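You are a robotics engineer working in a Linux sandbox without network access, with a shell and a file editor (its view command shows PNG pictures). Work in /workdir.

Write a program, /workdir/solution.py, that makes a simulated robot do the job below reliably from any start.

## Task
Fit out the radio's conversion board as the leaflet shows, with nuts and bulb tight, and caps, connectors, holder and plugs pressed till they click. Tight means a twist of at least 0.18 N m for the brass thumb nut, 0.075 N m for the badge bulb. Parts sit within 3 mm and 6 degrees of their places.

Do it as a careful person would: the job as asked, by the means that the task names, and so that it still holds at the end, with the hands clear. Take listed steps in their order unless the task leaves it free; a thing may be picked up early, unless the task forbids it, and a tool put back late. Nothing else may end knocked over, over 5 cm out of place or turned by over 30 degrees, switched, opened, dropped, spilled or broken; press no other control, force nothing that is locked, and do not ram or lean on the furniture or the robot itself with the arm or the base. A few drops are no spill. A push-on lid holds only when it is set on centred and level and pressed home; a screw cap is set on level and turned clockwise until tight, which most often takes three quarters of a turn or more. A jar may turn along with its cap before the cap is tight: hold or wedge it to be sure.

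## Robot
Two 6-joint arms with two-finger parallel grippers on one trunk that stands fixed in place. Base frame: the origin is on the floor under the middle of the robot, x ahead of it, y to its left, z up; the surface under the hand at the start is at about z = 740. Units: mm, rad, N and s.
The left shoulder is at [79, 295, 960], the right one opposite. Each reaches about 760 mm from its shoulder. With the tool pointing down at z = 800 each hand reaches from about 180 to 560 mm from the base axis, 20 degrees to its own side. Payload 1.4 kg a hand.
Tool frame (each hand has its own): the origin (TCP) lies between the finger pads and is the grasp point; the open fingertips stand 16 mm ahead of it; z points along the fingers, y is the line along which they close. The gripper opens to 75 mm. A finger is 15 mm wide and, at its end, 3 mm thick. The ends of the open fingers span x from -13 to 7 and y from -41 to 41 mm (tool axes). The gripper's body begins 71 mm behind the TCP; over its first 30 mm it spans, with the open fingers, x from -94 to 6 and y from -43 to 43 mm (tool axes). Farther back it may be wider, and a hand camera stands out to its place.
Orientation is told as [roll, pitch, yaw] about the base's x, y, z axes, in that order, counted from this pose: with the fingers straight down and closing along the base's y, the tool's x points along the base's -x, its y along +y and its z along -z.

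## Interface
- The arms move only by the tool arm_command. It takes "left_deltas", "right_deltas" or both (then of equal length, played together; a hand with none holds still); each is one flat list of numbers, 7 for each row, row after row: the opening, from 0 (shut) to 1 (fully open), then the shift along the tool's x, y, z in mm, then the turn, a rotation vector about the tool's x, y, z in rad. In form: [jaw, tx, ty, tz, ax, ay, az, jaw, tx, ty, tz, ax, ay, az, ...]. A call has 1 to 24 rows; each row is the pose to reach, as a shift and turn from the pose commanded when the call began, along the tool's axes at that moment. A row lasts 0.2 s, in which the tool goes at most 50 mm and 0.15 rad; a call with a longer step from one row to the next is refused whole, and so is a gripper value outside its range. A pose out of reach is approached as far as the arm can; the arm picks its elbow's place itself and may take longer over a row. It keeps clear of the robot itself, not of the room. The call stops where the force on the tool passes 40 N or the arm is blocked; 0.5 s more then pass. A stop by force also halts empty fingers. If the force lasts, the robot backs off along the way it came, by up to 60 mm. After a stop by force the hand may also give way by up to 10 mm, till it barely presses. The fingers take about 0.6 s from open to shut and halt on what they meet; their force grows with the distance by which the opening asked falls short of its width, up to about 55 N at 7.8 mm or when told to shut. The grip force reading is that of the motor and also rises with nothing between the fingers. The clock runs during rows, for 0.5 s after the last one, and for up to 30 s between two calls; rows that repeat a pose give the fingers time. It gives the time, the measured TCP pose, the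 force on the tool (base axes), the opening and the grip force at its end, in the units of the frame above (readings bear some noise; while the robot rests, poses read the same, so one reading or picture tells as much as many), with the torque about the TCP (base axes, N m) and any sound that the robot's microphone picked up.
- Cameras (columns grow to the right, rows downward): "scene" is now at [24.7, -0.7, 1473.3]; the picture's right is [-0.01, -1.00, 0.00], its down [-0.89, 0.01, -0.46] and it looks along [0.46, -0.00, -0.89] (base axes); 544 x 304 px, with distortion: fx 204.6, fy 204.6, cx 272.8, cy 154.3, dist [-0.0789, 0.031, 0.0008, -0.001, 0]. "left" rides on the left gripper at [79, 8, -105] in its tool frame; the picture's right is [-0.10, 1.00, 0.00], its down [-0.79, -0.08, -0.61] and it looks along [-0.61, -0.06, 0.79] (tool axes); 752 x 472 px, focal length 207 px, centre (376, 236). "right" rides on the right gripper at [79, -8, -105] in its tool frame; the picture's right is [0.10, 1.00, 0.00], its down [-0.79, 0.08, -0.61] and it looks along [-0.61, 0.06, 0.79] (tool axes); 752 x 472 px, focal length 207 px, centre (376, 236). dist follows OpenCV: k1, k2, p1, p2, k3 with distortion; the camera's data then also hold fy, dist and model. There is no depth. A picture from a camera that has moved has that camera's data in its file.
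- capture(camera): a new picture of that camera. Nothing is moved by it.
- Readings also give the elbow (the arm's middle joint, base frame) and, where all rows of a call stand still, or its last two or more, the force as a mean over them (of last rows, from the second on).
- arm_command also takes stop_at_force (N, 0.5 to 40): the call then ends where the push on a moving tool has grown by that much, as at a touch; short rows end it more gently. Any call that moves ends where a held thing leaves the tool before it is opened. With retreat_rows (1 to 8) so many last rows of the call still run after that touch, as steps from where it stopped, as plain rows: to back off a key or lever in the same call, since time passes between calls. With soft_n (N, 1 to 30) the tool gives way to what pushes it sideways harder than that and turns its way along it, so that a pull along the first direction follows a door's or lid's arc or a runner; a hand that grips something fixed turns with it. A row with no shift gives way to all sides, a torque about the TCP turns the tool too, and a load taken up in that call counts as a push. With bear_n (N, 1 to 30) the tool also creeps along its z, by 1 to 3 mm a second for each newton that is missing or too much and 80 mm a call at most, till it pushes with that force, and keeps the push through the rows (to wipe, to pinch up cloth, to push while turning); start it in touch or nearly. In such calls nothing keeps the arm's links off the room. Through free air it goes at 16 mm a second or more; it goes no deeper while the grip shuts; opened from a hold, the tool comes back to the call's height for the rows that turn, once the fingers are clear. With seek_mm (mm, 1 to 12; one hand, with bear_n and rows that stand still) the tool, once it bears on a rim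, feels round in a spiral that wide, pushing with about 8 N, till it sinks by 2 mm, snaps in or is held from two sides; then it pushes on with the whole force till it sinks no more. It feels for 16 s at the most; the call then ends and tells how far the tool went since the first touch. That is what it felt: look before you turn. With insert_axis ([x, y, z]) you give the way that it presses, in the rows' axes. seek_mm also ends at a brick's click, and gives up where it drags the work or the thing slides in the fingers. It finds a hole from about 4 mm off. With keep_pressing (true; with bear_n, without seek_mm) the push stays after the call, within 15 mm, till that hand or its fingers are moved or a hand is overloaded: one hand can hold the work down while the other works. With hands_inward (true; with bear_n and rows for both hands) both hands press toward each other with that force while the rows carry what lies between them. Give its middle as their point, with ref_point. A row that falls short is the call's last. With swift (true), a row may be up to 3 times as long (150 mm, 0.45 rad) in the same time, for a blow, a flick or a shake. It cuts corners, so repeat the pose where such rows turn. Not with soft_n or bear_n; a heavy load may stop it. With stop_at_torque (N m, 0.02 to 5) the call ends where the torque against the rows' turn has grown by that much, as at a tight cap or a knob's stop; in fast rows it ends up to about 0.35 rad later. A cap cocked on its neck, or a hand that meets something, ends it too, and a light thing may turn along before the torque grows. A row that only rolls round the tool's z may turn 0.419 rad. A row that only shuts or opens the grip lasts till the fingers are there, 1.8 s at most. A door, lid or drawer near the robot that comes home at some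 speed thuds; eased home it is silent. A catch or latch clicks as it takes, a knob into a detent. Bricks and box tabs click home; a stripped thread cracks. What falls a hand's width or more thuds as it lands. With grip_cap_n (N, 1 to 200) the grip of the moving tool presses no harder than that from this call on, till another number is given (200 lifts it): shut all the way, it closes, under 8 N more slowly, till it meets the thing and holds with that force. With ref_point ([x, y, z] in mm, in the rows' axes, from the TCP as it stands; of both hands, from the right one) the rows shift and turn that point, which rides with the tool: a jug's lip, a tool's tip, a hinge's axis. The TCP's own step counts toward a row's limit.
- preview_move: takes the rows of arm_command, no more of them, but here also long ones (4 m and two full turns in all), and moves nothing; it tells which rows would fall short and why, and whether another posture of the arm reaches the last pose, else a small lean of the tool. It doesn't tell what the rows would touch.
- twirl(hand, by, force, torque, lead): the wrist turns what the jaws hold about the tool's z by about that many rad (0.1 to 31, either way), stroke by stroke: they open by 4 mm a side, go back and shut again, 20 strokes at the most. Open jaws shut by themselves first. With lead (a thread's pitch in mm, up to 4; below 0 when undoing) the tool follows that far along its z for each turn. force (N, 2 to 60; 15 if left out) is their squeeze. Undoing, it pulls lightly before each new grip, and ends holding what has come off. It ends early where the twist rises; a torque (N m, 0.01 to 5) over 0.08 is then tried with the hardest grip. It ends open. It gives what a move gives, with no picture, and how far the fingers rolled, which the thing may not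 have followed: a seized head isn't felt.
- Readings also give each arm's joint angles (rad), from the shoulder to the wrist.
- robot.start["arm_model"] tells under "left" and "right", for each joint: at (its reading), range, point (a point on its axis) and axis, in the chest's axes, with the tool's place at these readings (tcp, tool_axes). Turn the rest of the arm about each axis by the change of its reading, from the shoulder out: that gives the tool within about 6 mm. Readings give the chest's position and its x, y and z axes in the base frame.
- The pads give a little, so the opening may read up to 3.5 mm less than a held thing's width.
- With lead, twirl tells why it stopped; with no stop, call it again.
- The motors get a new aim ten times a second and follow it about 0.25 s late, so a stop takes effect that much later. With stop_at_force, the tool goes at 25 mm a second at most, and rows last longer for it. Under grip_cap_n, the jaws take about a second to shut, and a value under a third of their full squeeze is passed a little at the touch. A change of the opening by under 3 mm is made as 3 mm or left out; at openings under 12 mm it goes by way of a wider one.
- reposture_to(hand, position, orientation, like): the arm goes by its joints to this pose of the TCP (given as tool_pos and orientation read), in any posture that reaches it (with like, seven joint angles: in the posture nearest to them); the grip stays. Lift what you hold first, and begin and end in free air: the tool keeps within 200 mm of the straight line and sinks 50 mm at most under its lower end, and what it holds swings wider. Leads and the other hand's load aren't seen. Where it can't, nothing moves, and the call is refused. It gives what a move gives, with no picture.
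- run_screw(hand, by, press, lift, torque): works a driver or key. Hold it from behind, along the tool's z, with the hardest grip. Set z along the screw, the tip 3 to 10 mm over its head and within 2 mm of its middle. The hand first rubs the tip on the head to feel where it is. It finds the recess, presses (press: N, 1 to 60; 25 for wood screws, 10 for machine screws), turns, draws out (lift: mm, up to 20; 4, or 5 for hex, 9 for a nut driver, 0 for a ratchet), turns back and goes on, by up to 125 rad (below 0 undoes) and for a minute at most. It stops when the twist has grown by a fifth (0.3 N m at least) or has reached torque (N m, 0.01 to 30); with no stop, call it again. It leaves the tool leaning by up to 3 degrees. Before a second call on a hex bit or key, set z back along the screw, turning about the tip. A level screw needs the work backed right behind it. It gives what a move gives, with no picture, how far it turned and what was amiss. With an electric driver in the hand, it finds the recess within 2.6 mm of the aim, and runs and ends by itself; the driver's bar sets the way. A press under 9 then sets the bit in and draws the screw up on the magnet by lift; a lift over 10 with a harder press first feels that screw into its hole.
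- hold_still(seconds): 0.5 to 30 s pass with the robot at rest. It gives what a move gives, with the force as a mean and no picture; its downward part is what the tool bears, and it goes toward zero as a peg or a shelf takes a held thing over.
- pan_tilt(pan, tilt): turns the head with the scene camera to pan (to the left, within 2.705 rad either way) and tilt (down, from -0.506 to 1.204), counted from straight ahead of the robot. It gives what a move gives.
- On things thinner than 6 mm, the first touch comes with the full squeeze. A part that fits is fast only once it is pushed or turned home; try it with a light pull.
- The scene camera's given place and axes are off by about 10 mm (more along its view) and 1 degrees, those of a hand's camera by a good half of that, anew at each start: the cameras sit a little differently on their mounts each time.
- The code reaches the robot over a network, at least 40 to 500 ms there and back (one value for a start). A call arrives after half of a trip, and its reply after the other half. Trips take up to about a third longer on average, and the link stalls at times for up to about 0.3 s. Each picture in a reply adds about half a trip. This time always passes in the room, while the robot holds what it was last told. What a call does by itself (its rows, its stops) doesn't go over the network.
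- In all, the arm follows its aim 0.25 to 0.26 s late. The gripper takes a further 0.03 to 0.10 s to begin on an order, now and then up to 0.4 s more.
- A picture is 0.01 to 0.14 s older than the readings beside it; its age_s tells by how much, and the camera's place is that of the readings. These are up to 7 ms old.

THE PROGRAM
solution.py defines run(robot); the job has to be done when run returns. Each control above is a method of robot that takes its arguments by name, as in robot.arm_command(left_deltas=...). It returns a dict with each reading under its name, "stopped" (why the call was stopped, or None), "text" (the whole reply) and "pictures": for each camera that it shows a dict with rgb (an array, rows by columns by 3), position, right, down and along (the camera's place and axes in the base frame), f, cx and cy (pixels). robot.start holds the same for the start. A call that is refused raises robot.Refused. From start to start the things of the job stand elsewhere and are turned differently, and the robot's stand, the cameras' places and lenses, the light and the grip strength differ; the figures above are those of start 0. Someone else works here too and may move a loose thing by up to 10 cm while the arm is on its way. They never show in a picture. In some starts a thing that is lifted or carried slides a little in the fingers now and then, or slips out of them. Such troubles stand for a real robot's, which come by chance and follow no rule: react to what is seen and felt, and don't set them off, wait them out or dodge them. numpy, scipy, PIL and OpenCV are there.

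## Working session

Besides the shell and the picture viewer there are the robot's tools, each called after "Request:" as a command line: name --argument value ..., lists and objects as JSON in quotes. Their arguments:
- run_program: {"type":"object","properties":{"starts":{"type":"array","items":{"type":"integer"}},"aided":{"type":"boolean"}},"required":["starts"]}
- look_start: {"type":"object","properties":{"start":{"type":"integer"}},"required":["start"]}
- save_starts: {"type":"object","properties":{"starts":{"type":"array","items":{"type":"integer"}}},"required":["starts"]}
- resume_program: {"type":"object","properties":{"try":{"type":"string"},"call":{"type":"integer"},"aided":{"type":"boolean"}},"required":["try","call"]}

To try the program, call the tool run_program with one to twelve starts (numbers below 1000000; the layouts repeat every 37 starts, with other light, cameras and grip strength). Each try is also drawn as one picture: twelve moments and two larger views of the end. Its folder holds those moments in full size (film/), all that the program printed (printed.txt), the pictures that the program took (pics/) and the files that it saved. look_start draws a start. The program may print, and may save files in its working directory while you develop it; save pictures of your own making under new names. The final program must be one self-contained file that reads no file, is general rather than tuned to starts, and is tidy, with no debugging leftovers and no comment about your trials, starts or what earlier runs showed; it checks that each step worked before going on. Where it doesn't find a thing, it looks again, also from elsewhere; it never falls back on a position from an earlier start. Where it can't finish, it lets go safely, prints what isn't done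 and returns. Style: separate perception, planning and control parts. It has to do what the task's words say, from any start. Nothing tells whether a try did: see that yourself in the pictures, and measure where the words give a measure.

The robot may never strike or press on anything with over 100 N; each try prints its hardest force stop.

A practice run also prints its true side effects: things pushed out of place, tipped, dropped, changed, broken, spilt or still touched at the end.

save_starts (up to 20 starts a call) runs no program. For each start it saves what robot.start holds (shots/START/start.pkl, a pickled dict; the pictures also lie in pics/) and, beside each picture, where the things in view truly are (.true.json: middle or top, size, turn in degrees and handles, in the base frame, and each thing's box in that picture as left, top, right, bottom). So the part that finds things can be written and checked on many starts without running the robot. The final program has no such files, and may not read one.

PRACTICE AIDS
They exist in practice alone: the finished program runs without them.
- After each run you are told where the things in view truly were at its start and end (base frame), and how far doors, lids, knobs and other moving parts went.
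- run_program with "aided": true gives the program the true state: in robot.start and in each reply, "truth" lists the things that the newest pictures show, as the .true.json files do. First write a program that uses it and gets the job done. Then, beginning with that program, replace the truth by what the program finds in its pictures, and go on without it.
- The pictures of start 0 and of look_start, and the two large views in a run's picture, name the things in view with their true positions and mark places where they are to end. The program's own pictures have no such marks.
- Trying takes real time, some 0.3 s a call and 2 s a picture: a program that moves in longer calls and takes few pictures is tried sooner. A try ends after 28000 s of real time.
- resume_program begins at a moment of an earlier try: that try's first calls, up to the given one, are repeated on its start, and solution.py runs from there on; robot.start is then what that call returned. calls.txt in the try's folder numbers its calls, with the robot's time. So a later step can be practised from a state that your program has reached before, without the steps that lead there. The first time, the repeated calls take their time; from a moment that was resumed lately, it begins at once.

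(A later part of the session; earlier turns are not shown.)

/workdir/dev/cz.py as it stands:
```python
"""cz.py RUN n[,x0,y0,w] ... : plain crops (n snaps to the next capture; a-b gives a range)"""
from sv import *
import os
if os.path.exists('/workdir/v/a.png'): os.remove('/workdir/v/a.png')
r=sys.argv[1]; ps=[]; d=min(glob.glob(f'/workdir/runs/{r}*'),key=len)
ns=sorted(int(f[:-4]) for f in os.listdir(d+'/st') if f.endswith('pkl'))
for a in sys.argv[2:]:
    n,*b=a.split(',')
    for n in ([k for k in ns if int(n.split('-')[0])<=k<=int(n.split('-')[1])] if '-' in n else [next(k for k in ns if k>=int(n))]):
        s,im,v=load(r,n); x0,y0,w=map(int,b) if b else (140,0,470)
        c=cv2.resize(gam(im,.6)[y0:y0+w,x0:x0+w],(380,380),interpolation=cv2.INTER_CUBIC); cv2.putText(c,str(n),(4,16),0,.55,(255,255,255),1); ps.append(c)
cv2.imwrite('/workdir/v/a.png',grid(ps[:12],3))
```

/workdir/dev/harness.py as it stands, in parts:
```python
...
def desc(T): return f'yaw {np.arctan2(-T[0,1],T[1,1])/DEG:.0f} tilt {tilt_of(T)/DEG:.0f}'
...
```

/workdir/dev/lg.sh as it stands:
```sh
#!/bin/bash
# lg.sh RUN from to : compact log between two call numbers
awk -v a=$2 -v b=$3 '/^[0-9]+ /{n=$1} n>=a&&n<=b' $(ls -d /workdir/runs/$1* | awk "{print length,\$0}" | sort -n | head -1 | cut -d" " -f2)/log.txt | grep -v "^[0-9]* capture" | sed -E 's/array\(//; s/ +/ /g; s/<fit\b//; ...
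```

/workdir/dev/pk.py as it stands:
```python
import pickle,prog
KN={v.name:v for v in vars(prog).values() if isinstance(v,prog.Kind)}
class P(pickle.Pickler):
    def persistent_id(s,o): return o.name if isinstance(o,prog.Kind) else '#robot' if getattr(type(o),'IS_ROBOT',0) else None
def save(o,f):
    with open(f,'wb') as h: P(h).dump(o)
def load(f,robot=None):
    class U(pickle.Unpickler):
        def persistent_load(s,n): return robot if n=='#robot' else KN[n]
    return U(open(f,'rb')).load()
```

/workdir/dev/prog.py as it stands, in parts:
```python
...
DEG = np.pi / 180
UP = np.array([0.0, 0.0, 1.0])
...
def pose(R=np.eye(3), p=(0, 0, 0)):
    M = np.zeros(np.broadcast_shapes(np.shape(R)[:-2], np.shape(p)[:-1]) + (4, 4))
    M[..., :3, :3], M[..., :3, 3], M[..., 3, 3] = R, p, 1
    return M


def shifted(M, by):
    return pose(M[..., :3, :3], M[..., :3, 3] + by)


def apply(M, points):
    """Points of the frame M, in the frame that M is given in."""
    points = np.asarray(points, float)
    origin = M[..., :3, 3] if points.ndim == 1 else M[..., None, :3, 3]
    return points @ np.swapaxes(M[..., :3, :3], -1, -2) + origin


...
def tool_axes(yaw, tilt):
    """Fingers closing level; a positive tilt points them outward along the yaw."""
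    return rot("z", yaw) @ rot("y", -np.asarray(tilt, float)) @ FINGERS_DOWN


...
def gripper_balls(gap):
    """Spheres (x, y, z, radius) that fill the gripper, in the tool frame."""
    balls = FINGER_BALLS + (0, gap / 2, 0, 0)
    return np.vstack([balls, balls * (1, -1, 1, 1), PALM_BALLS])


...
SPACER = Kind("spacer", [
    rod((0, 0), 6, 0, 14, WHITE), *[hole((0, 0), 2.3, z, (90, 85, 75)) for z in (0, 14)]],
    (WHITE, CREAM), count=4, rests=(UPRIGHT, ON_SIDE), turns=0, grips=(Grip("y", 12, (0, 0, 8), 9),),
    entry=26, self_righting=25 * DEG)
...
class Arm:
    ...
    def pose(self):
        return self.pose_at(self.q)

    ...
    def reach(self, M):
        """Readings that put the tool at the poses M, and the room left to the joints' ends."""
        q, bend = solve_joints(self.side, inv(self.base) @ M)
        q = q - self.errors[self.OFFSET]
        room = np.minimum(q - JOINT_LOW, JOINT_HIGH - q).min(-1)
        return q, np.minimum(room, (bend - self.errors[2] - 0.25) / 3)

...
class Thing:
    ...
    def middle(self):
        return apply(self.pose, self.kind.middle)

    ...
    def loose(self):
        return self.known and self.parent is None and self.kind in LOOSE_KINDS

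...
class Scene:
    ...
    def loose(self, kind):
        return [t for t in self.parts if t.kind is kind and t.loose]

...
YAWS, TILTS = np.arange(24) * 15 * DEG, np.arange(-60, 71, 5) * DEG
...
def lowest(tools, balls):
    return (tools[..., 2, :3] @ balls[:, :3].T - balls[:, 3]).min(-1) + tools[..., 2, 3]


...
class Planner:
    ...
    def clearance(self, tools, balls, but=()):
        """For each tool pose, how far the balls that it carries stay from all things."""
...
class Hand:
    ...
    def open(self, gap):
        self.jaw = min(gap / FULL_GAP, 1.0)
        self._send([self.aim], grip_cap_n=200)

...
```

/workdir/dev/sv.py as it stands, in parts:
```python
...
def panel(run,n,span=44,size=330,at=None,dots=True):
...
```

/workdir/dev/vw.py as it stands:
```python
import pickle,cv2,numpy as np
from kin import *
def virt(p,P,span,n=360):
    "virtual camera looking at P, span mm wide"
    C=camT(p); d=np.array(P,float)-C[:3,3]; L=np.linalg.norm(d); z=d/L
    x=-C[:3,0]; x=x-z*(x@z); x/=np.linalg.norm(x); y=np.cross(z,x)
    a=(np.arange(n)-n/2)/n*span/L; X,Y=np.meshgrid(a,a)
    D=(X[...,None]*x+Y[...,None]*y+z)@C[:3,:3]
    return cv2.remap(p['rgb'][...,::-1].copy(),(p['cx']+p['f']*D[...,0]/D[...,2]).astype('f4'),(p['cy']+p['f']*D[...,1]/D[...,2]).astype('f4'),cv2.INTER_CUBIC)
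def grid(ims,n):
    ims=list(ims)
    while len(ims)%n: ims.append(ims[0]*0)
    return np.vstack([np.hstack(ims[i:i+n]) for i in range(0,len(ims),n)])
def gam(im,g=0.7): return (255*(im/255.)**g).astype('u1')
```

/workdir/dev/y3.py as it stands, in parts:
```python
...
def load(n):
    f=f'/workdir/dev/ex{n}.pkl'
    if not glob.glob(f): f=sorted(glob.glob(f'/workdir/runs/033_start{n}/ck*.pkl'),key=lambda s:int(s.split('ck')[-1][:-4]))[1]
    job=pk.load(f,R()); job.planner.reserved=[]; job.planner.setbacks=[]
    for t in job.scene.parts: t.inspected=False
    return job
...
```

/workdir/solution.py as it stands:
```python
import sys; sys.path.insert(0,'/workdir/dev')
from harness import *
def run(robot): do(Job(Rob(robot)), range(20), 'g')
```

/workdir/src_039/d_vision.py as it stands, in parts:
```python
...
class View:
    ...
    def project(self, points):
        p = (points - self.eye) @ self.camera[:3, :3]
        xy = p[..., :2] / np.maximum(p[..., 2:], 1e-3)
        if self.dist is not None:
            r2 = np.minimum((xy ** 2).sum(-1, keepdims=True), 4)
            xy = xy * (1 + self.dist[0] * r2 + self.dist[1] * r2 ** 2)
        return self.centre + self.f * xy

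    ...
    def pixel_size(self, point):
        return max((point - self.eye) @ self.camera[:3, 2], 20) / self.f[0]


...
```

```bash
cd /workdir/dev && ls *.py | tr '\n' ' '; grep -l "self.pkl" *.py ../runs/*/solution.py 2>/dev/null | head; python3 - <<'E'
import pickle
d=pickle.load(open('self.pkl','rb')); print(type(d),len(d)); print(d[0] if isinstance(d,list) else list(d.items())[:2])
E
cat > c19.py <<'E'
from harness import *
class R: start=None; n=0
job=pk.load('/workdir/runs/040_start27/ck141.pkl',R()); sc=job.scene; pl=job.planner
t=min(sc.loose(SPACER),key=lambda t:t.middle[0]); print(t.middle)
R_=tool_axes(YAWS[:,None],TILTS)
tools=pose(R_,t.middle+UP-13*R_[...,2]); balls=gripper_balls(26)
cl=pl.clearance(tools.reshape(-1,4,4),balls,[t]).reshape(tools.shape[:2]); low=lowest(tools,balls)
for arm in pl.arms:
    room=np.minimum(arm.reach(tools)[1],arm.reach(shifted(tools,30*UP))[1])
    print(arm.name.ljust(7),' '.join(f'{x:3.0f}' for x in TILTS/DEG))
    for i,y in enumerate(YAWS): 
        if ((room[i]>0.0)&(cl[i]>-9)&(low[i]>741)).any(): print(f'{y/DEG:7.0f}',' '.join(f'{cl[i,j]/0.6:3.0f}' if room[i,j]>0.0 and low[i,j]>741 else '  .' for j in range(len(TILTS))))
E
python3 c19.py
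```

```text
ar.py bb.py bm.py bt.py c1.py c10.py c11.py c12.py c13.py c14.py c15.py c16.py c17.py c18.py c19.py c2.py c3.py c4.py c5.py c6.py c7.py c8.py c9.py cf.py cr.py cr2.py cr3.py cz.py dims.py e1.py ed.py h1.py h2.py h3.py h4.py harness.py kin.py lo.py m1.py mp.py p1.py p2.py p3.py p4.py p5.py p6.py p7.py pk.py pr.py prog.py q1.py q2.py q3.py q4.py rs.py sd.py sv.py sw.py sx.py sy.py sz.py t1.py t10.py t11.py t12.py t13.py t14.py t15.py t2.py t3.py t4.py t5.py t6.py t7.py t8.py t9.py tr.py u1.py u2.py u3.py u4.py u5.py vis.py vw.py w1.py w10.py w11.py w12.py w13.py w14.py w15.py w16.py w17.py w2.py w3.py w4.py w5.py w6.py w7.py w8.py w9.py x1.py x2.py x3.py x4.py x5.py y1.py y2.py y3.py y4.py y5.py y6.py y7.py z1.py z2.py z3.py z4.py tr.py
w14.py
w15.py
w16.py
w17.py
<class 'list'> 660
(array([[-9.51743503e-02, -9.94903686e-01, -3.32941172e-02,
         3.14003995e+02],
       [-9.39100158e-01,  1.00829833e-01, -3.28518247e-01,
         2.12779018e+02],
       [ 3.30201055e-01,  0.00000000e+00, -9.43910623e-01,
         7.57000000e+02],
       [ 0.00000000e+00,  0.00000000e+00,  0.00000000e+00,
         1.00000000e+00]]), array([-0.03309775,  0.48765412,  2.38186428,  0.31881064,  1.23741869,
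        1.42883232]), 'every row is in reach')
[ 197.53 -117.37  747.21]
left    -60 -55 -50 -45 -40 -35 -30 -25 -20 -15 -10  -5   0   5  10  15  20  25  30  35  40  45  50  55  60  65  70
      0   .   .   .   .   . -17  -4 -18 -29 -32 -37 -43 -50 -58 -67 -77 -87 -99 -110 -123 -136 -145 -147   .   .   .   .
     15   .   .   .   .   . -17  -6 -19 -29 -32 -37 -43 -50 -58 -67 -77 -87 -99 -110 -123 -136 -142 -144   .   .   .   .
     30   .   .   .   .   . -13  -7 -19 -29 -32 -37 -43 -50 -58 -67 -77 -87 -99 -110 -123 -126   .   .   .   .   .   .
     45   .   .   .   .   .  -5  -7 -16 -26 -32 -37 -43 -50 -58 -67   .   .   .   .   .   .   .   .   .   .   .   .
    195   .   .   .   .   . -117 -114 -108 -102 -98 -93 -87 -81 -74 -66 -58 -49 -40 -30 -21 -11  -1  10   .   .   .   .
    210   .   .   .   .   . -113 -110 -106 -99 -95 -91 -86 -80 -73 -66 -59 -51 -43 -34 -26 -17  -8 -20   .   .   .   .
    225   .   .   .   .   .   .   . -94 -90 -85 -81 -77 -72 -67 -61 -55 -49 -42 -35 -28 -21 -14 -20   .   .   .   .
    240   .   .   .   .   .   .   .   .   . -68 -66 -63 -59 -55 -51 -47 -43 -38 -33 -28 -23 -18 -12   .   .   .   .
right   -60 -55 -50 -45 -40 -35 -30 -25 -20 -15 -10  -5   0   5  10  15  20  25  30  35  40  45  50  55  60  65  70
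      0   .   .   .   .   . -17  -4 -18 -29 -32 -37 -43 -50 -58 -67 -77 -87 -99 -110 -123 -136 -145 -147   .   .   .   .
     15   .   .   .   .   . -17  -6 -19 -29 -32 -37 -43 -50 -58 -67 -77 -87 -99 -110 -123 -136 -142 -144   .   .   .   .
     30   .   .   .   .   . -13  -7 -19 -29 -32 -37 -43 -50 -58 -67 -77 -87 -99 -110 -123 -126   .   .   .   .   .   .
     45   .   .   .   .   .  -5  -7 -16 -26 -32 -37 -43 -50 -58 -67 -77 -87 -93 -98 -101 -104   .   .   .   .   .   .
     60   .   .   .   .   . -13  -6 -13 -19 -26 -32 -38 -44 -49 -54 -59 -63 -67 -70 -73 -75   .   .   .   .   .   .
     75   .   .   .   .   . -13  -6  -8 -11 -15 -18 -21 -24 -27 -29 -32 -34 -36 -38 -39 -40   .   .   .   .   .   .
    120   .   .   .   .   . -79 -77 -74 -72 -68 -66 -63 -59 -55 -51 -47 -43 -38 -33 -28 -23 -18 -12   .   .   .   .
    135   .   .   .   .   . -100 -97 -94 -90 -85 -81 -77 -72 -67 -61 -55 -49 -42 -35 -28 -21 -14   .   .   .   .   .
    285   .   .   .   .   .  -4  -6  -8 -11 -15 -18 -21 -24   .   .   .   .   .   .   .   .   .   .   .   .   .   .
    300   .   .   .   .   .  -6  -6 -13 -19 -26 -32 -38 -44 -49 -54 -59 -63   .   .   .   .   .   .   .   .   .   .
    315   .   .   .   .   .  -5  -7 -16 -26 -32 -37 -43 -50 -58 -67 -77 -87 -93 -98 -101   .   .   .   .   .   .   .
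    330   .   .   .   .   .  -6  -7 -19 -29 -32 -37 -43 -50 -58 -67 -77 -87 -99 -110 -123 -126 -129 -131   .   .   .   .
    345   .   .   .   .   .  -8  -6 -19 -29 -32 -37 -43 -50 -58 -67 -77 -87 -99 -110 -123 -136 -142 -144   .   .   .   .
```

```bash
cd /workdir/dev && cat w14.py | head -40; cat w17.py | head -40; cat > c20.py <<'E'
from harness import *
d=pickle.load(open('self.pkl','rb'))
import collections
print(collections.Counter(re.sub(r'[\d.]+','#',x[2])[:90] for x in d).most_common(8))
balls=gripper_balls(75)
rows=[]
for M,q,txt in d:
    c=apply(M,balls[:,:3]); x,y,z=c.T
    def gap(fr,top): return (np.maximum(x-fr,z-top)-balls[:,3]).min()
    sh=(np.hypot(x-60,abs(y)-300)-80-balls[:,3]).min()
    rows.append((gap(170,905),sh,'body' in txt,'every row' in txt,*M[:3,3]))
r=np.array(rows)
for lo in range(-60,40,5):
    s=(r[:,0]>=lo)&(r[:,0]<lo+5)&(r[:,1]>0); print(lo,int(r[s,2].sum()),int(r[s,3].sum()))
print('body hits with gap>0:'); 
for (M,q,txt),rr in zip(d,r):
    if rr[2] and rr[0]>-12: print(rr[:2].round(),M[:3,3].round(),desc(M),q.round(2),txt[-60:])
E
python3 c20.py
```

```text
from u2 import *
import re,collections
D=sum([pickle.load(open(f'../runs/010_start{s}/data.pkl','rb')) for s in (0,1,3)],[])
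c=collections.Counter(re.sub(r'[-\d.]+','#',t)[:170] for _,_,t in D)
for k,n in c.most_common(8): print(n,repr(k))
bad=np.array(['itself' in t or 'own' in t or 'short' in t and 'no row' not in t.lower() for _,_,t in D]); print(bad.sum())
pickle.dump(D,open('self.pkl','wb'))
from u4 import *
import pk
D=pickle.load(open('self.pkl','rb')); bad=np.array(['body' in t for _,_,t in D]); M=np.array([d[0] for d in D]); B=gripper_balls(75); c=(TRUNK.distance(apply(M,B[:,:3]))-B[:,3]).min(1); print('missed',np.sort(c[bad])[-12:],'wasted',(c[~bad]<1.5).mean())
for s in map(int,sys.argv[1:]): pk.save(go(s),f'sc{s}.pkl')
[('every row is in reach', 461), ("left hand would fall short: row # (row #: the arm would meet the robot's body; short by # ", 125), ("left hand would fall short: row #, # (row #: the arm would meet the robot's body; short by", 65), ("left hand would fall short: row #, #, # (row #: the arm would meet the robot's body; short", 8), ('left hand would fall short: row # (row #: joint # at its end (# is at the shoulder); short', 1)]
-60 7 2
-55 9 2
-50 3 1
-45 3 13
-40 13 8
-35 11 9
-30 14 14
-25 4 10
-20 3 12
-15 12 14
-10 1 18
-5 2 15
0 0 26
5 0 21
10 0 26
15 0 17
20 0 21
25 0 17
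30 0 15
35 0 13
body hits with gap>0:
[  3. -48.] [206. 365. 880.] yaw 2 tilt 33 [-0.6  -0.83  2.76  0.71  1.28 -0.48] tool turned by [-0.227, 0.0, -0.14] rad about the base axes)
[-10.  74.] [244. 200. 757.] yaw -111 tilt -13 [ 0.85  0.4   2.49  0.37  1.78 -1.08] ool turned by [0.192, 0.471, 0.122] rad about the base axes)
[-11.  31.] [221. 139. 757.] yaw 92 tilt -23 [ 0.34  0.31  2.85 -0.17  1.2   1.97] ol turned by [-0.192, 0.157, -0.07] rad about the base axes)
[ -5. 196.] [228.  -2. 757.] yaw -162 tilt 31 [ 0.93  0.68  1.87  0.78  1.06 -1.94] tool turned by [0.209, 0.07, -0.14] rad about the base axes)
[-11.  78.] [269. 426. 757.] yaw 155 tilt -1 [-0.72  0.28  2.57  0.28  1.55  1.98] tool turned by [-0.244, 0.105, 0.0] rad about the base axes)
[ -5. 106.] [225. -88. 757.] yaw -77 tilt 11 [ 1.17  0.8   1.61  0.53  1.54 -0.16] l turned by [-0.052, 0.244, -0.052] rad about the base axes)
```

```bash
cd /workdir && dev/lg.sh 040_start28 431 582 170 | grep -E "LEG|TROUBLE|STEP|CORD|LEAD|REVIEW|RESTS"; cd dev; python3 cz.py 040_start28 432 440 447 455 463 470 478 486 492 497 508 510
```

```text
 RESTS [-0.28 0.01 0.21 0.41 0.37 -0.17] 
STEP fit 11 power supply
 CORD True
 LEG plug [510. 406. 746.] left yaw -20 tilt 10 askew 37.95 lean 0.00 axis [-0. 1. -0.01]
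 CORD True
 LEG plug [510. 407. 746.] left yaw -20 tilt 10 askew 37.95 lean 0.00 axis [0. 1. 0.01]
 CORD True
 LEG plug [511. 407. 746.] left yaw -20 tilt 10 askew 37.95 lean -0.00 axis [0. 1. 0.03]
 LEG power supply [565. 264. 756.] left yaw -40 tilt 15 -> yaw 89 tilt 15 final lean 0.00 width 43
 LEAD IN
 RESTS [-0.58 0.62 0.38 -0.22 0.34 -0.04] 
STEP clear_cord 11 power supply
 CORD False
 REVIEW stand [319. -38. 748.]
 REVIEW lever connector [307. 248. 747.]
 REVIEW lever connector [285. 168. 747.]
 REVIEW bulb [306. 100. 751.]
 REVIEW clamp bar [301. 361. 746.]
 REVIEW thumb nut [398. 419. 748.]
 REVIEW thumb nut [465. 324. 747.]
 REVIEW lamp holder [545. -150. 753.]
 TROUBLE no plug is to be found
 CORD False
STEP fit 12 clamp bar
```

View /workdir/v/a.png

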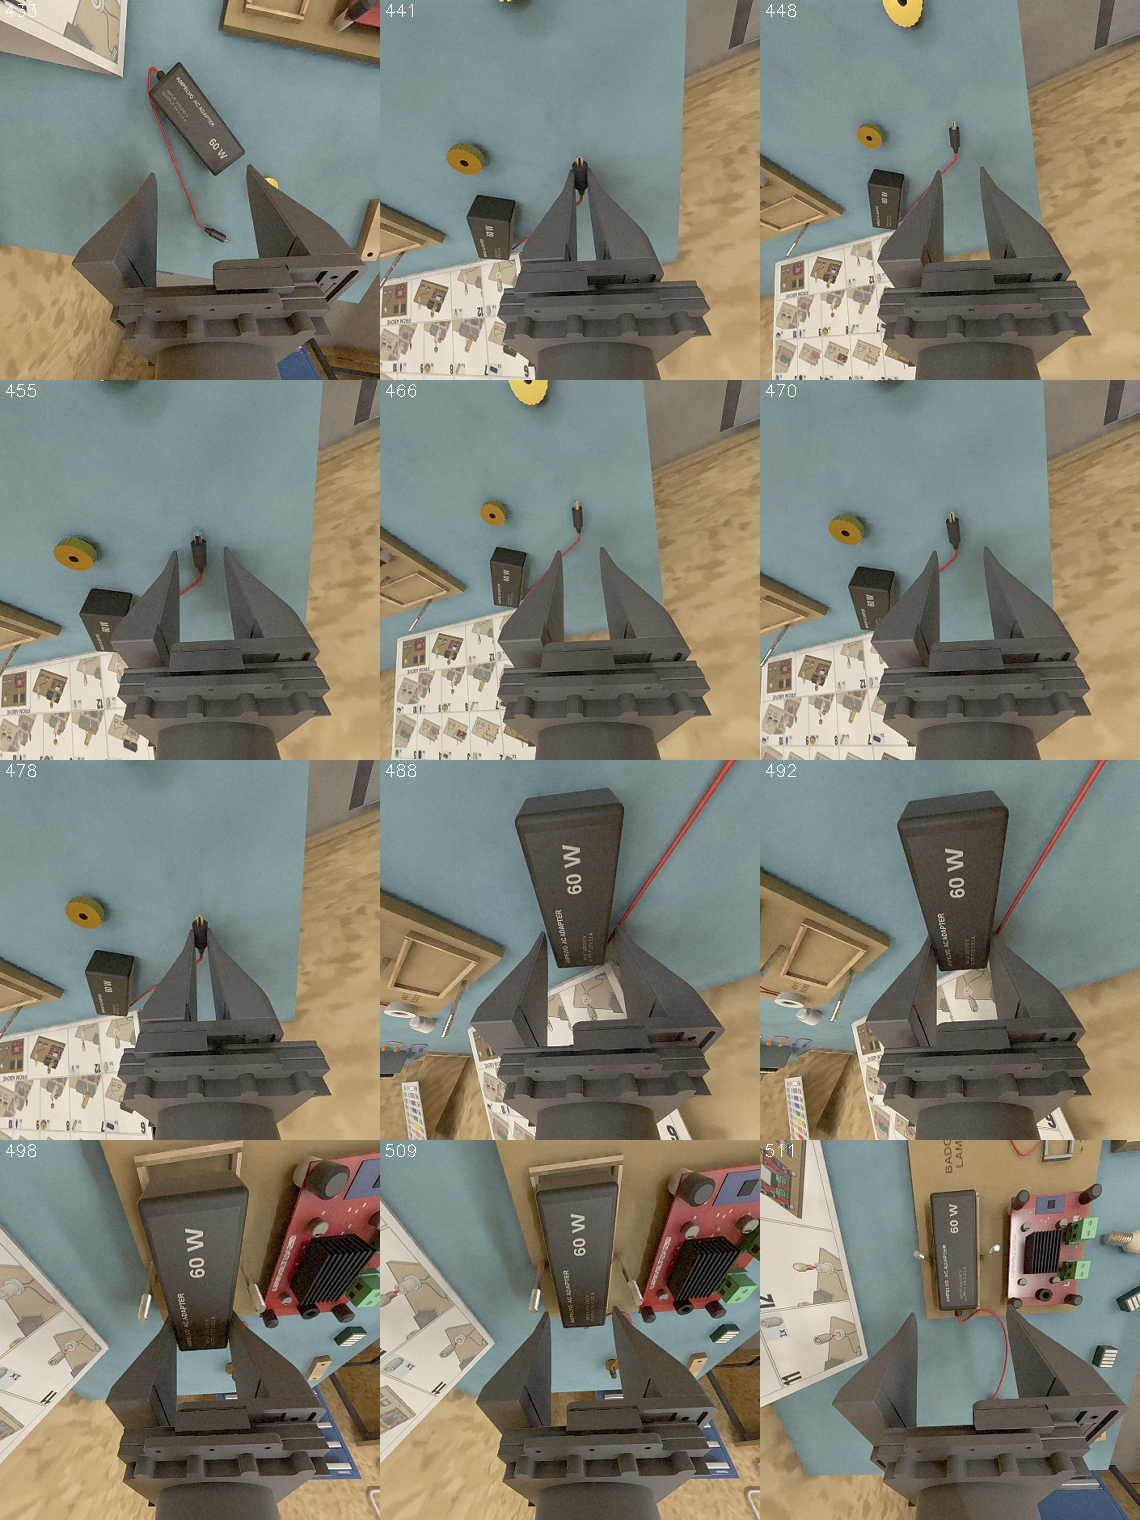

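```bash
cd /workdir/dev; python3 cz.py 040_start28 513 515 517 519 565 570 690 697 700 1074 1090 1106
```

```text
(no output)
```

View /workdir/v/a.png

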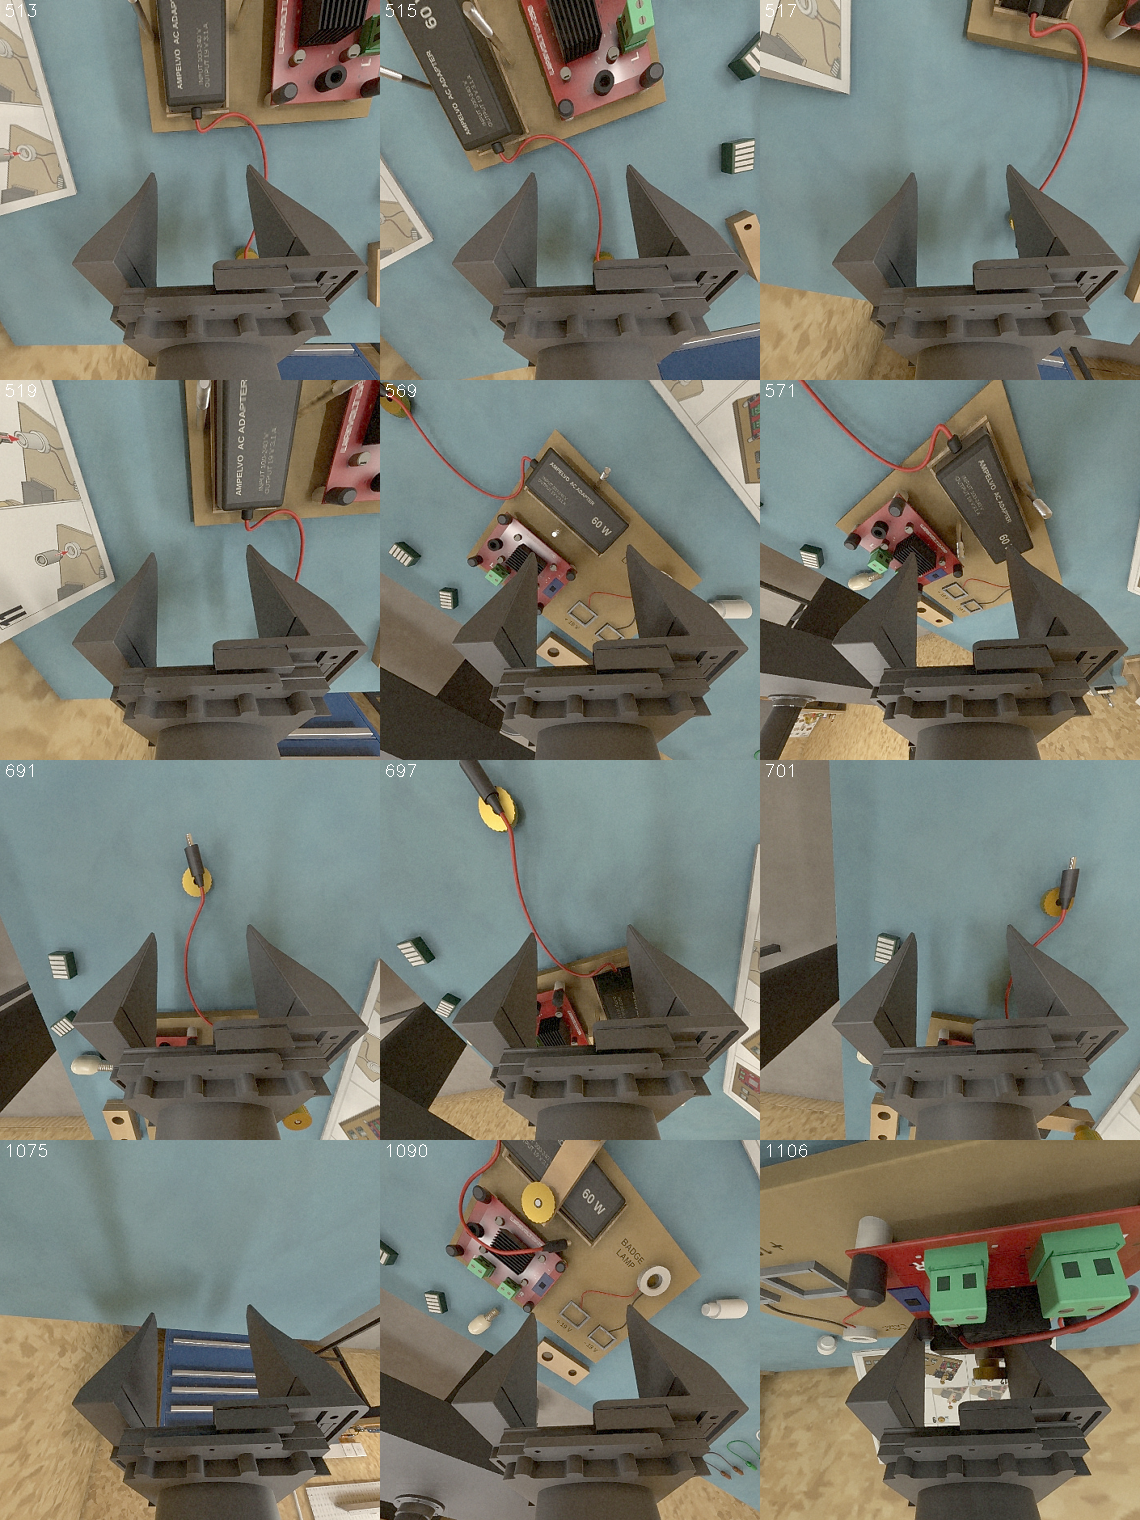

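```bash
cd /workdir && dev/lg.sh 040_start25 1005 1050 170 | grep -v -E "^[0-9]+ .*(glide|open|close|settle)"; cd dev; python3 cz.py 040_start25 1008 1015 1017 1021 1023 1025 1029 1033 1037 1043 1046 1052
```

```text
CHECKPOINT 1005
STEP fit 11 power supply
1006 1356s r park<travel<_look_at 21 [279.6 -473.6 999.1] F [2.9 -1.9 0.5]  gap 74.5 0.1
1007 1359s l travel<_look_at<observe 13 [669.8 295.6 883.3] F [-6.5 0.3 -0.6]  gap 74.5 0.1
 fit board 227 0.74 2 [1.4 2.4 0.4 0.1 -0.1 0.2]
 CORD False
 LEG power supply [697. 297. 756.] left yaw 4 tilt 40 -> yaw -60 tilt 40 [432. 389. 740.] width 43
1009 1362s l travel<pick<fetch 4 [667.6 296.9 789.6] F [-6.9 0.2 1.6]  gap 56.5 0.1
 fit board 351 0.91 6 [-1.1 -1.6 0.1 0.1 0.1 -0.1]
 fit power supply 285 0.92 5 [0.9 0.3 -0.5 -0. -0.2 -0. ]
 fit power supply 274 0.88 5 [1.2 0.3 -0.4 0. -0.2 -0. ]
 fit power supply 274 0.86 1 [0.6 0.1 -0.2 0.1 -0.2 -0. ]
1017 1370s l travel<lay<fetch 14 [419.6 407.4 781.1] F [-0.8 -1. -0.8]  gap 42.6 54.5
 fit board 206 0.77 5 [-1.3 -3.2 1.2 -0.4 0.1 -0.3]
 fit power supply 274 0.78 2 [-0.1 0.2 0.1 0.2 0.2 -0.3]
 fit power supply 299 0.53 14 [-9.3 -3.9 0.8 1.1 0.6 -4.1]
1024 1379s l travel<_look_at<observe 10 [428.9 336.9 840.7] F [-0.6 -0.3 -2.4]  gap 74.5 0.1
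 fit board 228 0.71 2 [0.5 2.2 -0.5 0. 0.1 0.2]
 TROUBLE the power supply is not where it was
1028 1387s l travel<_look_at<observe 14 [593.1 156.5 956.7] F [1.8 0.3 0.6]  gap 74.5 0.1
 fit board 551 0.80 10 [1. -2.4 0.2 0.1 -0.3 0.1]
1030 1391s l travel<_look_at<observe 18 [427.6 412.3 800.5] F [0.1 -0.4 1.1]  gap 74.5 0.0
1032 1396s l travel<_look_at<observe 4 [349.1 401.3 801.8] F [3. 0.8 2.3]  gap 74.5 0.1
1034 1399s l travel<_look_at<observe 6 [436.3 474.2 797.6] F [1.3 1.4 1. ]  gap 74.5 0.0
1036 1403s l travel<_look_at<observe 4 [439.3 373.5 797.3] F [5.1 4.1 2.2]  gap 74.4 0.0
 REVIEW cap [368. 427. 746.]
1038 1407s l travel<_look_at<observe 10 [331. 491.1 781.6] F [-1.2 -1.2 2. ]  gap 74.5 0.0
1040 1410s l travel<_look_at<observe 9 [468.8 390.7 798.7] F [0.3 0.2 1.7]  gap 74.5 0.1
1042 1413s l travel<_look_at<observe 6 [456.2 528.1 865.1] F [-1.2 -0.9 -1.9]  gap 74.5 0.0
1044 1416s l travel<_look_at<observe 9 [443.5 229.5 881.9] F [4.2 1. 0.4]  gap 74.5 0.0
 fit board 476 0.84 8 [1.3 2.7 -1.5 0.2 -0. 0. ]
1046 1419s l travel<_look_at<observe 6 [373. 399.4 841. ] F [1.3 -0.2 0.2]  gap 74.5 0.0
 TROUBLE the power supply is not where it was
1050 1424s l travel<_look_at<observe 7 [553.3 263.1 893.6] F [-6.1 -1.4 -0.8]  gap 74.5 0.0
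```

View /workdir/v/a.png

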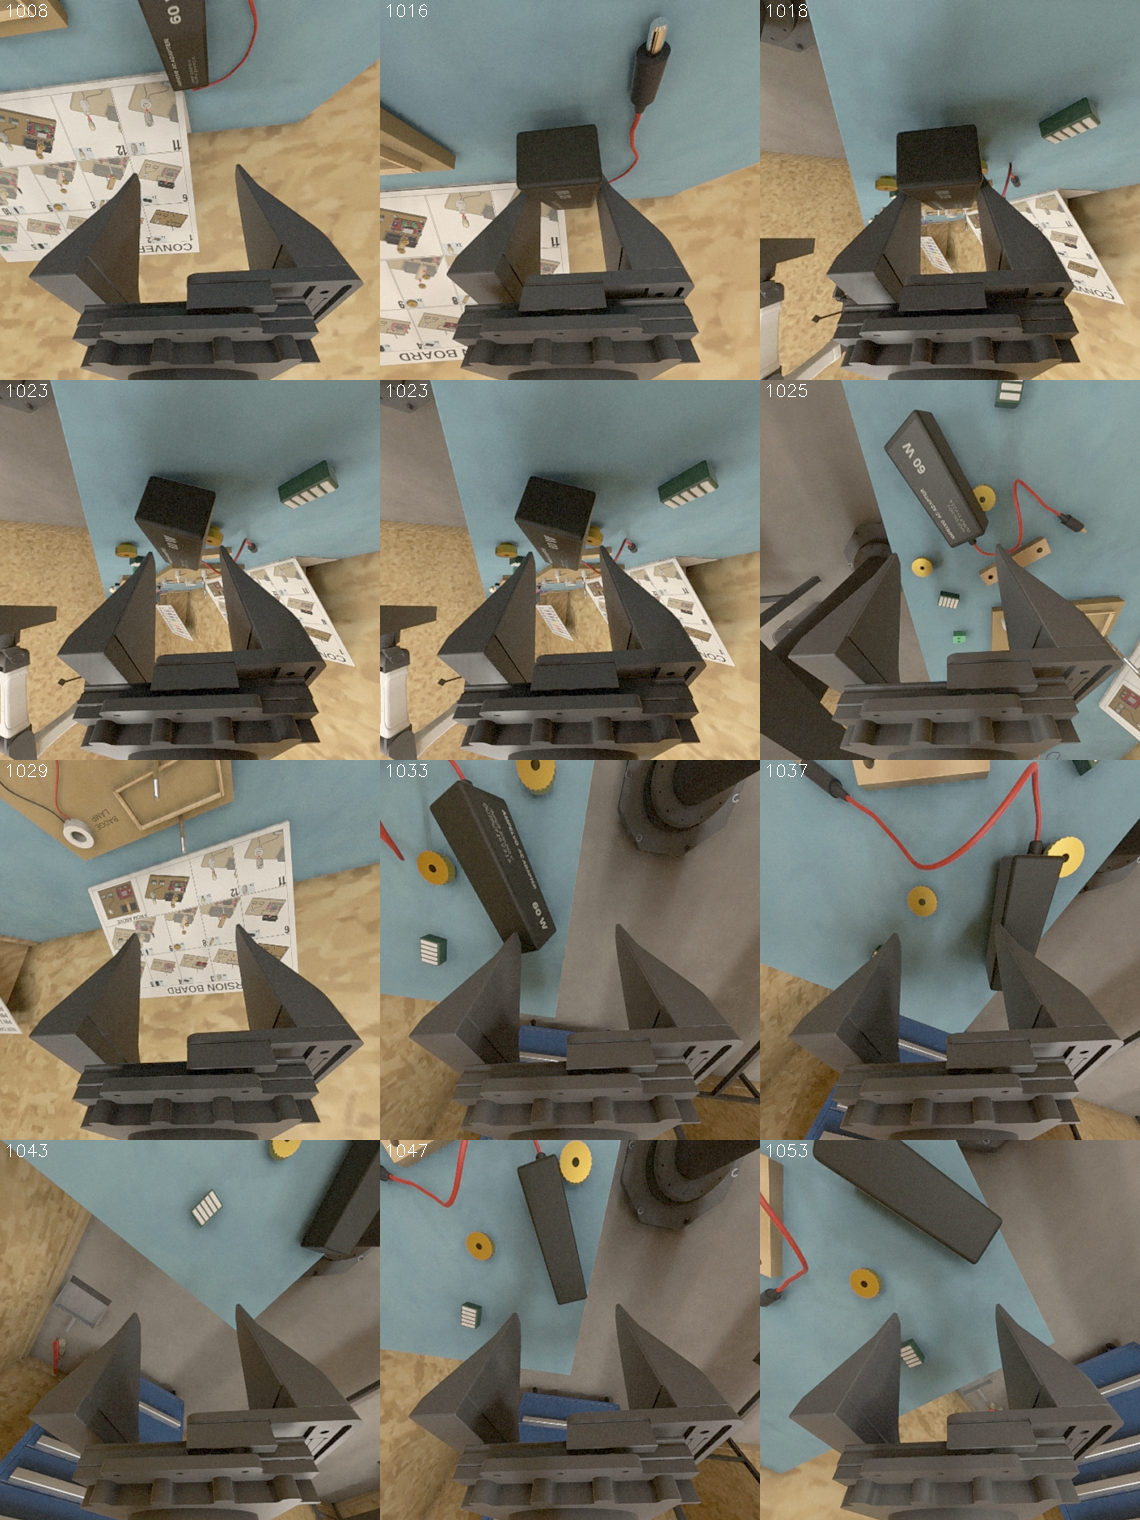

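```bash
cd /workdir/dev; python3 - <<'E'
import pickle,glob,numpy as np
prev=None
for n in sorted(int(f.split('/')[-1][:-4]) for f in glob.glob('../runs/040_start25/st/*.pkl')):
    if n>1030: break
    d=pickle.load(open(f'../runs/040_start25/st/{n}.pkl','rb'))
    cur=[tuple((p[:2,3]/10).round().astype(int)*10) for k,p,h in d['things'] if k=='thumb nut']
    if prev is None or len(cur)!=len(prev) : print(n,[(int(a),int(b)) for a,b in cur])
    prev=cur
E
cd ..; dev/lg.sh 040_start25 570 590 150 | grep -v -E "^[0-9]+ .*(glide|open|close|settle)"; grep -n -i "nut" runs/040_start25/printed.txt | head
```

```text
7 []
13 [(390, 290)]
15 [(400, 290), (710, 170)]
508 [(480, 370)]
619 [(400, 290), (480, 370)]
969 [(400, 290)]
570 766s r travel<lay<fetch 14 [550.4 -286.5 782.6] F [-0.8 -0.1 2. ]  gap 37.4 55.0
 fit amplifier 921 0.73 0 [-0. -0.1 -0. 0. -0. -0. ]
 fit amplifier 926 0.81 1 [0.6 0.3 0.7 -0.2 -0.2 0.3]
 TROUBLE the amplifier cannot be turned the right way
 REVIEW cap [517. 305. 746.]
579 777s r park<travel<_look_at 11 [278. -472.2 999.3] F [1. 1.2 -2.2]  gap 75.0 0.1
580 780s l travel<_look_at<observe 12 [585.2 303.2 782.6] F [-0.3 0.2 2. ]  gap 74.5 0.1
 fit board 587 0.85 2 [-0. 1.3 -0.4 -0. 0. -0.1]
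582 783s l travel<_look_at<observe 7 [576.5 344.3 778.9] F [1.7 -0.1 1.3]  gap 74.5 0.2
 LEG amplifier [555. -290. 752.] right yaw 20 tilt 20 askew 40.0 lean -0.00 axis [-0.01 -1. -0. ]
584 788s l park<travel<pick 12 [276.8 476.6 996.9] F [2.9 1.5 1.6]  gap 74.5 0.0
585 791s r travel<pick<fetch 12 [546.5 -291.5 794.9] F [-6.1 0.6 1. ]  gap 40.0 0.2
 fit board 880 0.83 3 [0.7 -1.2 -1.5 -0. 0.2 0.1]
 fit amplifier 883 0.77 1 [-0.1 -1.2 0.4 0.1 0.1 -0.3]
 fit board 826 0.81 2 [-0.9 1.4 0.3 0.1 0. 0.2]
 fit amplifier 838 0.67 0 [-0.1 0.1 0. -0. -0.1 -0.1]
```

```bash
cd /workdir/dev; python3 - <<'E'
import pickle,glob,numpy as np
ns=sorted(int(f.split('/')[-1][:-4]) for f in glob.glob('../runs/040_start25/st/*.pkl'))
for n in (508,969): i=ns.index(n); print(ns[i-2:i+2])
E
cat sw.py | head -30; cat sv.py
```

```text
[504, 506, 508, 511]
[965, 967, 969, 972]
"""sw.py RUN:n:span ... : plain + overlay panels"""
from sv import *
ps=[]
for a in sys.argv[1:]:
    r,n,span=a.split(':'); p=panel(r,n,float(span),440); ps.append(p)
cv2.imwrite('/workdir/v/a.png',grid(ps,3))
"""sv.py RUN n n n ... [span] : crops round the TCP, plain and with the believed edges"""
import sys,pickle,glob
from prog import *
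from vw import grid,gam
import pk
def load(run,n):
    d=min(glob.glob(f'/workdir/runs/{run}*'),key=len); s=pickle.load(open(f'{d}/st/{n}.pkl','rb')); im=cv2.imread(f'{d}/st/{n}.jpg')
    v=View.__new__(View); v.camera,v.dist,v.f,v.centre,v.size=s['cam'],None,s['f'],s['c'],np.array(im.shape[1::-1]); v.log=log_colour(im[...,::-1]); return s,im,v
def panel(run,n,span=44,size=330,at=None,dots=True):
    s,im,v=load(run,n); bodies=[(pk.KN[k].solids,M) for k,M,h in s['things']]; g=gripper_bodies(s['tool'],s['gap'])
    c=v.project(apply(s['tool'],(0,0,12)) if at is None else at); z=size/(2*span)
    A=np.array([[-z,0,size/2+z*(c[0]-.5)],[0,-z,size/2+z*(c[1]-.5)]]); a=gam(cv2.warpAffine(im,A,(size,size),flags=cv2.INTER_CUBIC),.7); b=a.copy(); al=bodies+g
    for i in range(len(al)):
        e=Edges.__new__(Edges); e.view=v; P,_=e._visible_points([al[i]]+al[:i]+al[i+1:])
        if len(P):
            for p in (v.project(P)-.5)@A[:,:2].T+A[:,2]: cv2.circle(b,tuple(np.round(p*16).astype(int).tolist()),18,(0,255,255) if i>=len(bodies) else (0,0,255) if s['things'][i][2] else (0,255,0),-1,cv2.LINE_AA,4)
    cv2.putText(a,str(n),(4,16),0,.55,(255,255,255),1); return np.vstack([a,b]) if dots else a
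if __name__=='__main__':
    a=sys.argv[2:]; span=[float(x[1:]) for x in a if x[0]=='s'] or [44]; ns=[x for x in a if x.isdigit()]
    cv2.imwrite('/workdir/v/a.png',grid([panel(sys.argv[1],n,span[0],dots='p' not in a) for n in ns],4))
```

```bash
cd /workdir/dev; cat > c21.py <<'E'
from sv import *
ps=[]
for n,at in ((506,(396,295,748)),(967,(480,371,748))):
    s,im,v=load('040_start25',n); at=np.array(at,float); print(v.pixel_size(at),v.project(at),v.eye)
    ps.append(panel('040_start25',n,40,330,at))
cv2.imwrite('/workdir/v/a.png',np.hstack(ps))
E
python3 c21.py; sed -n '/^class View/,/^def cast/p' ../src/d_vision.py; sed -n '/^def mismatch/,/^def guess/p' ../src/d_vision.py
```

```text
1.3037374318477175 [157.34865772 376.47928903] [513.93434405 -69.76994562 950.36746202]
1.5940965854019082 [176.6433617  369.08067949] [540.55573358 -89.51987566 946.89406324]
class View:
    """A picture, white-balanced on the mat, and the pose of its camera."""

    def __init__(self, picture, camera):
        self.camera, self.dist = camera, picture.get("dist")
        self.f = np.array([picture["f"], picture.get("fy", picture["f"])])
        self.centre = np.array([picture["cx"], picture["cy"]])
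        rgb = picture["rgb"].astype("f4")
        self.size = np.array(rgb.shape[1::-1])
        r, g, b = (coarse := rgb[::4, ::4].reshape(-1, 3)).T
        teal = coarse[(g > 1.15 * r) & (b > 1.15 * r) & (abs(b - g) < 0.25 * g) & (g > 45)]
        if len(teal) > 200:
            rgb *= MAT / np.median(teal, axis=0)
        self.log = log_colour(rgb)

    @property
    def eye(self):
        return self.camera[:3, 3]

    def project(self, points):
        p = (points - self.eye) @ self.camera[:3, :3]
        xy = p[..., :2] / np.maximum(p[..., 2:], 1e-3)
        if self.dist is not None:
            r2 = np.minimum((xy ** 2).sum(-1, keepdims=True), 4)
            xy = xy * (1 + self.dist[0] * r2 + self.dist[1] * r2 ** 2)
        return self.centre + self.f * xy

    def rays(self, uv):
        xy = (uv - self.centre) / self.f
        return unit(np.concatenate([xy, np.ones_like(xy[..., :1])], -1) @ self.camera[:3, :3].T)

    def on_level(self, uv, z):
        rays = self.rays(uv)
        return self.eye + rays * (z - self.eye[2]) / np.minimum(rays[..., 2:], -1e-3)

    def shows(self, uv, margin=4):
        return ((uv > margin) & (uv < self.size - margin)).all(-1)

    def sample(self, uv):
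        u, v = np.moveaxis(uv - 0.5, -1, 0).astype("f4")
        return cv2.remap(self.log, u, v, cv2.INTER_LINEAR, borderMode=cv2.BORDER_REPLICATE)

    def pixel_size(self, point):
        return max((point - self.eye) @ self.camera[:3, 2], 20) / self.f[0]


def cast(eye, rays, bodies):
def mismatch(log, colour):
    """How unlike a colour each pixel is, from 0 to 1; shading counts for little."""
    expected = log_colour(colour)
    d = log - expected
    vivid = np.ptp(expected, axis=-1)
    hue = ((d[..., 0] - d[..., 1]) ** 2 + (d[..., 2] - d[..., 1]) ** 2) / (0.13 + 0.3 * vivid) ** 2
    light = np.maximum(abs(d.mean(-1) + 0.12) - 0.4, 0) ** 2 / 0.25 ** 2
    return np.minimum(hue + light, 1)


def unlike_mat(log):
    return np.minimum(mismatch(log, MAT), mismatch(log, SHADED_MAT))


def silhouette(view, bodies, grow):
    """The pixels that the bodies cover, and `grow` more all round."""
    mask = np.zeros(view.size[::-1], "u1")
    for solids, M in bodies:
        for solid in solids:
            corners = apply(M, solid.corners)
            ahead = (corners - view.eye) @ view.camera[:3, 2]
            corners += np.outer(np.maximum(8 - ahead, 0), view.camera[:3, 2])
            if solid.bulky and ahead.max() > 8:
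                outline = cv2.convexHull((8 * view.project(corners) - 4).astype("i4"))
                cv2.fillConvexPoly(mask, outline, 1, shift=3)
    return cv2.dilate(mask, np.ones((2 * grow + 1,) * 2, "u1")) > 0


def blind_spot(view):
    """The pixels that the carriages of the camera's own fingers and its wrist may cover."""
    rear = [(solids[-1:], M) for solids, M in gripper_bodies(view.arm.pose, view.arm.gap)]
    return np.maximum.accumulate(silhouette(view, rear, 16))


def blobs(mask):
    """The pixel centres of each patch of a mask."""
    mask = cv2.morphologyEx(mask.astype("u1"), cv2.MORPH_CLOSE, np.ones((3, 3), "u1"))
    labels, _ = ndimage.label(ndimage.binary_opening(mask, np.ones((2, 2))), np.ones((3, 3)))
    for n, (rows, columns) in enumerate(ndimage.find_objects(labels), 1):
        v, u = np.nonzero(labels[rows, columns] == n)
        if len(u) >= 12:
            yield np.c_[u + columns.start, v + rows.start] + 0.5


def guess_poses(view, kind, blob, hidden, floor):
```

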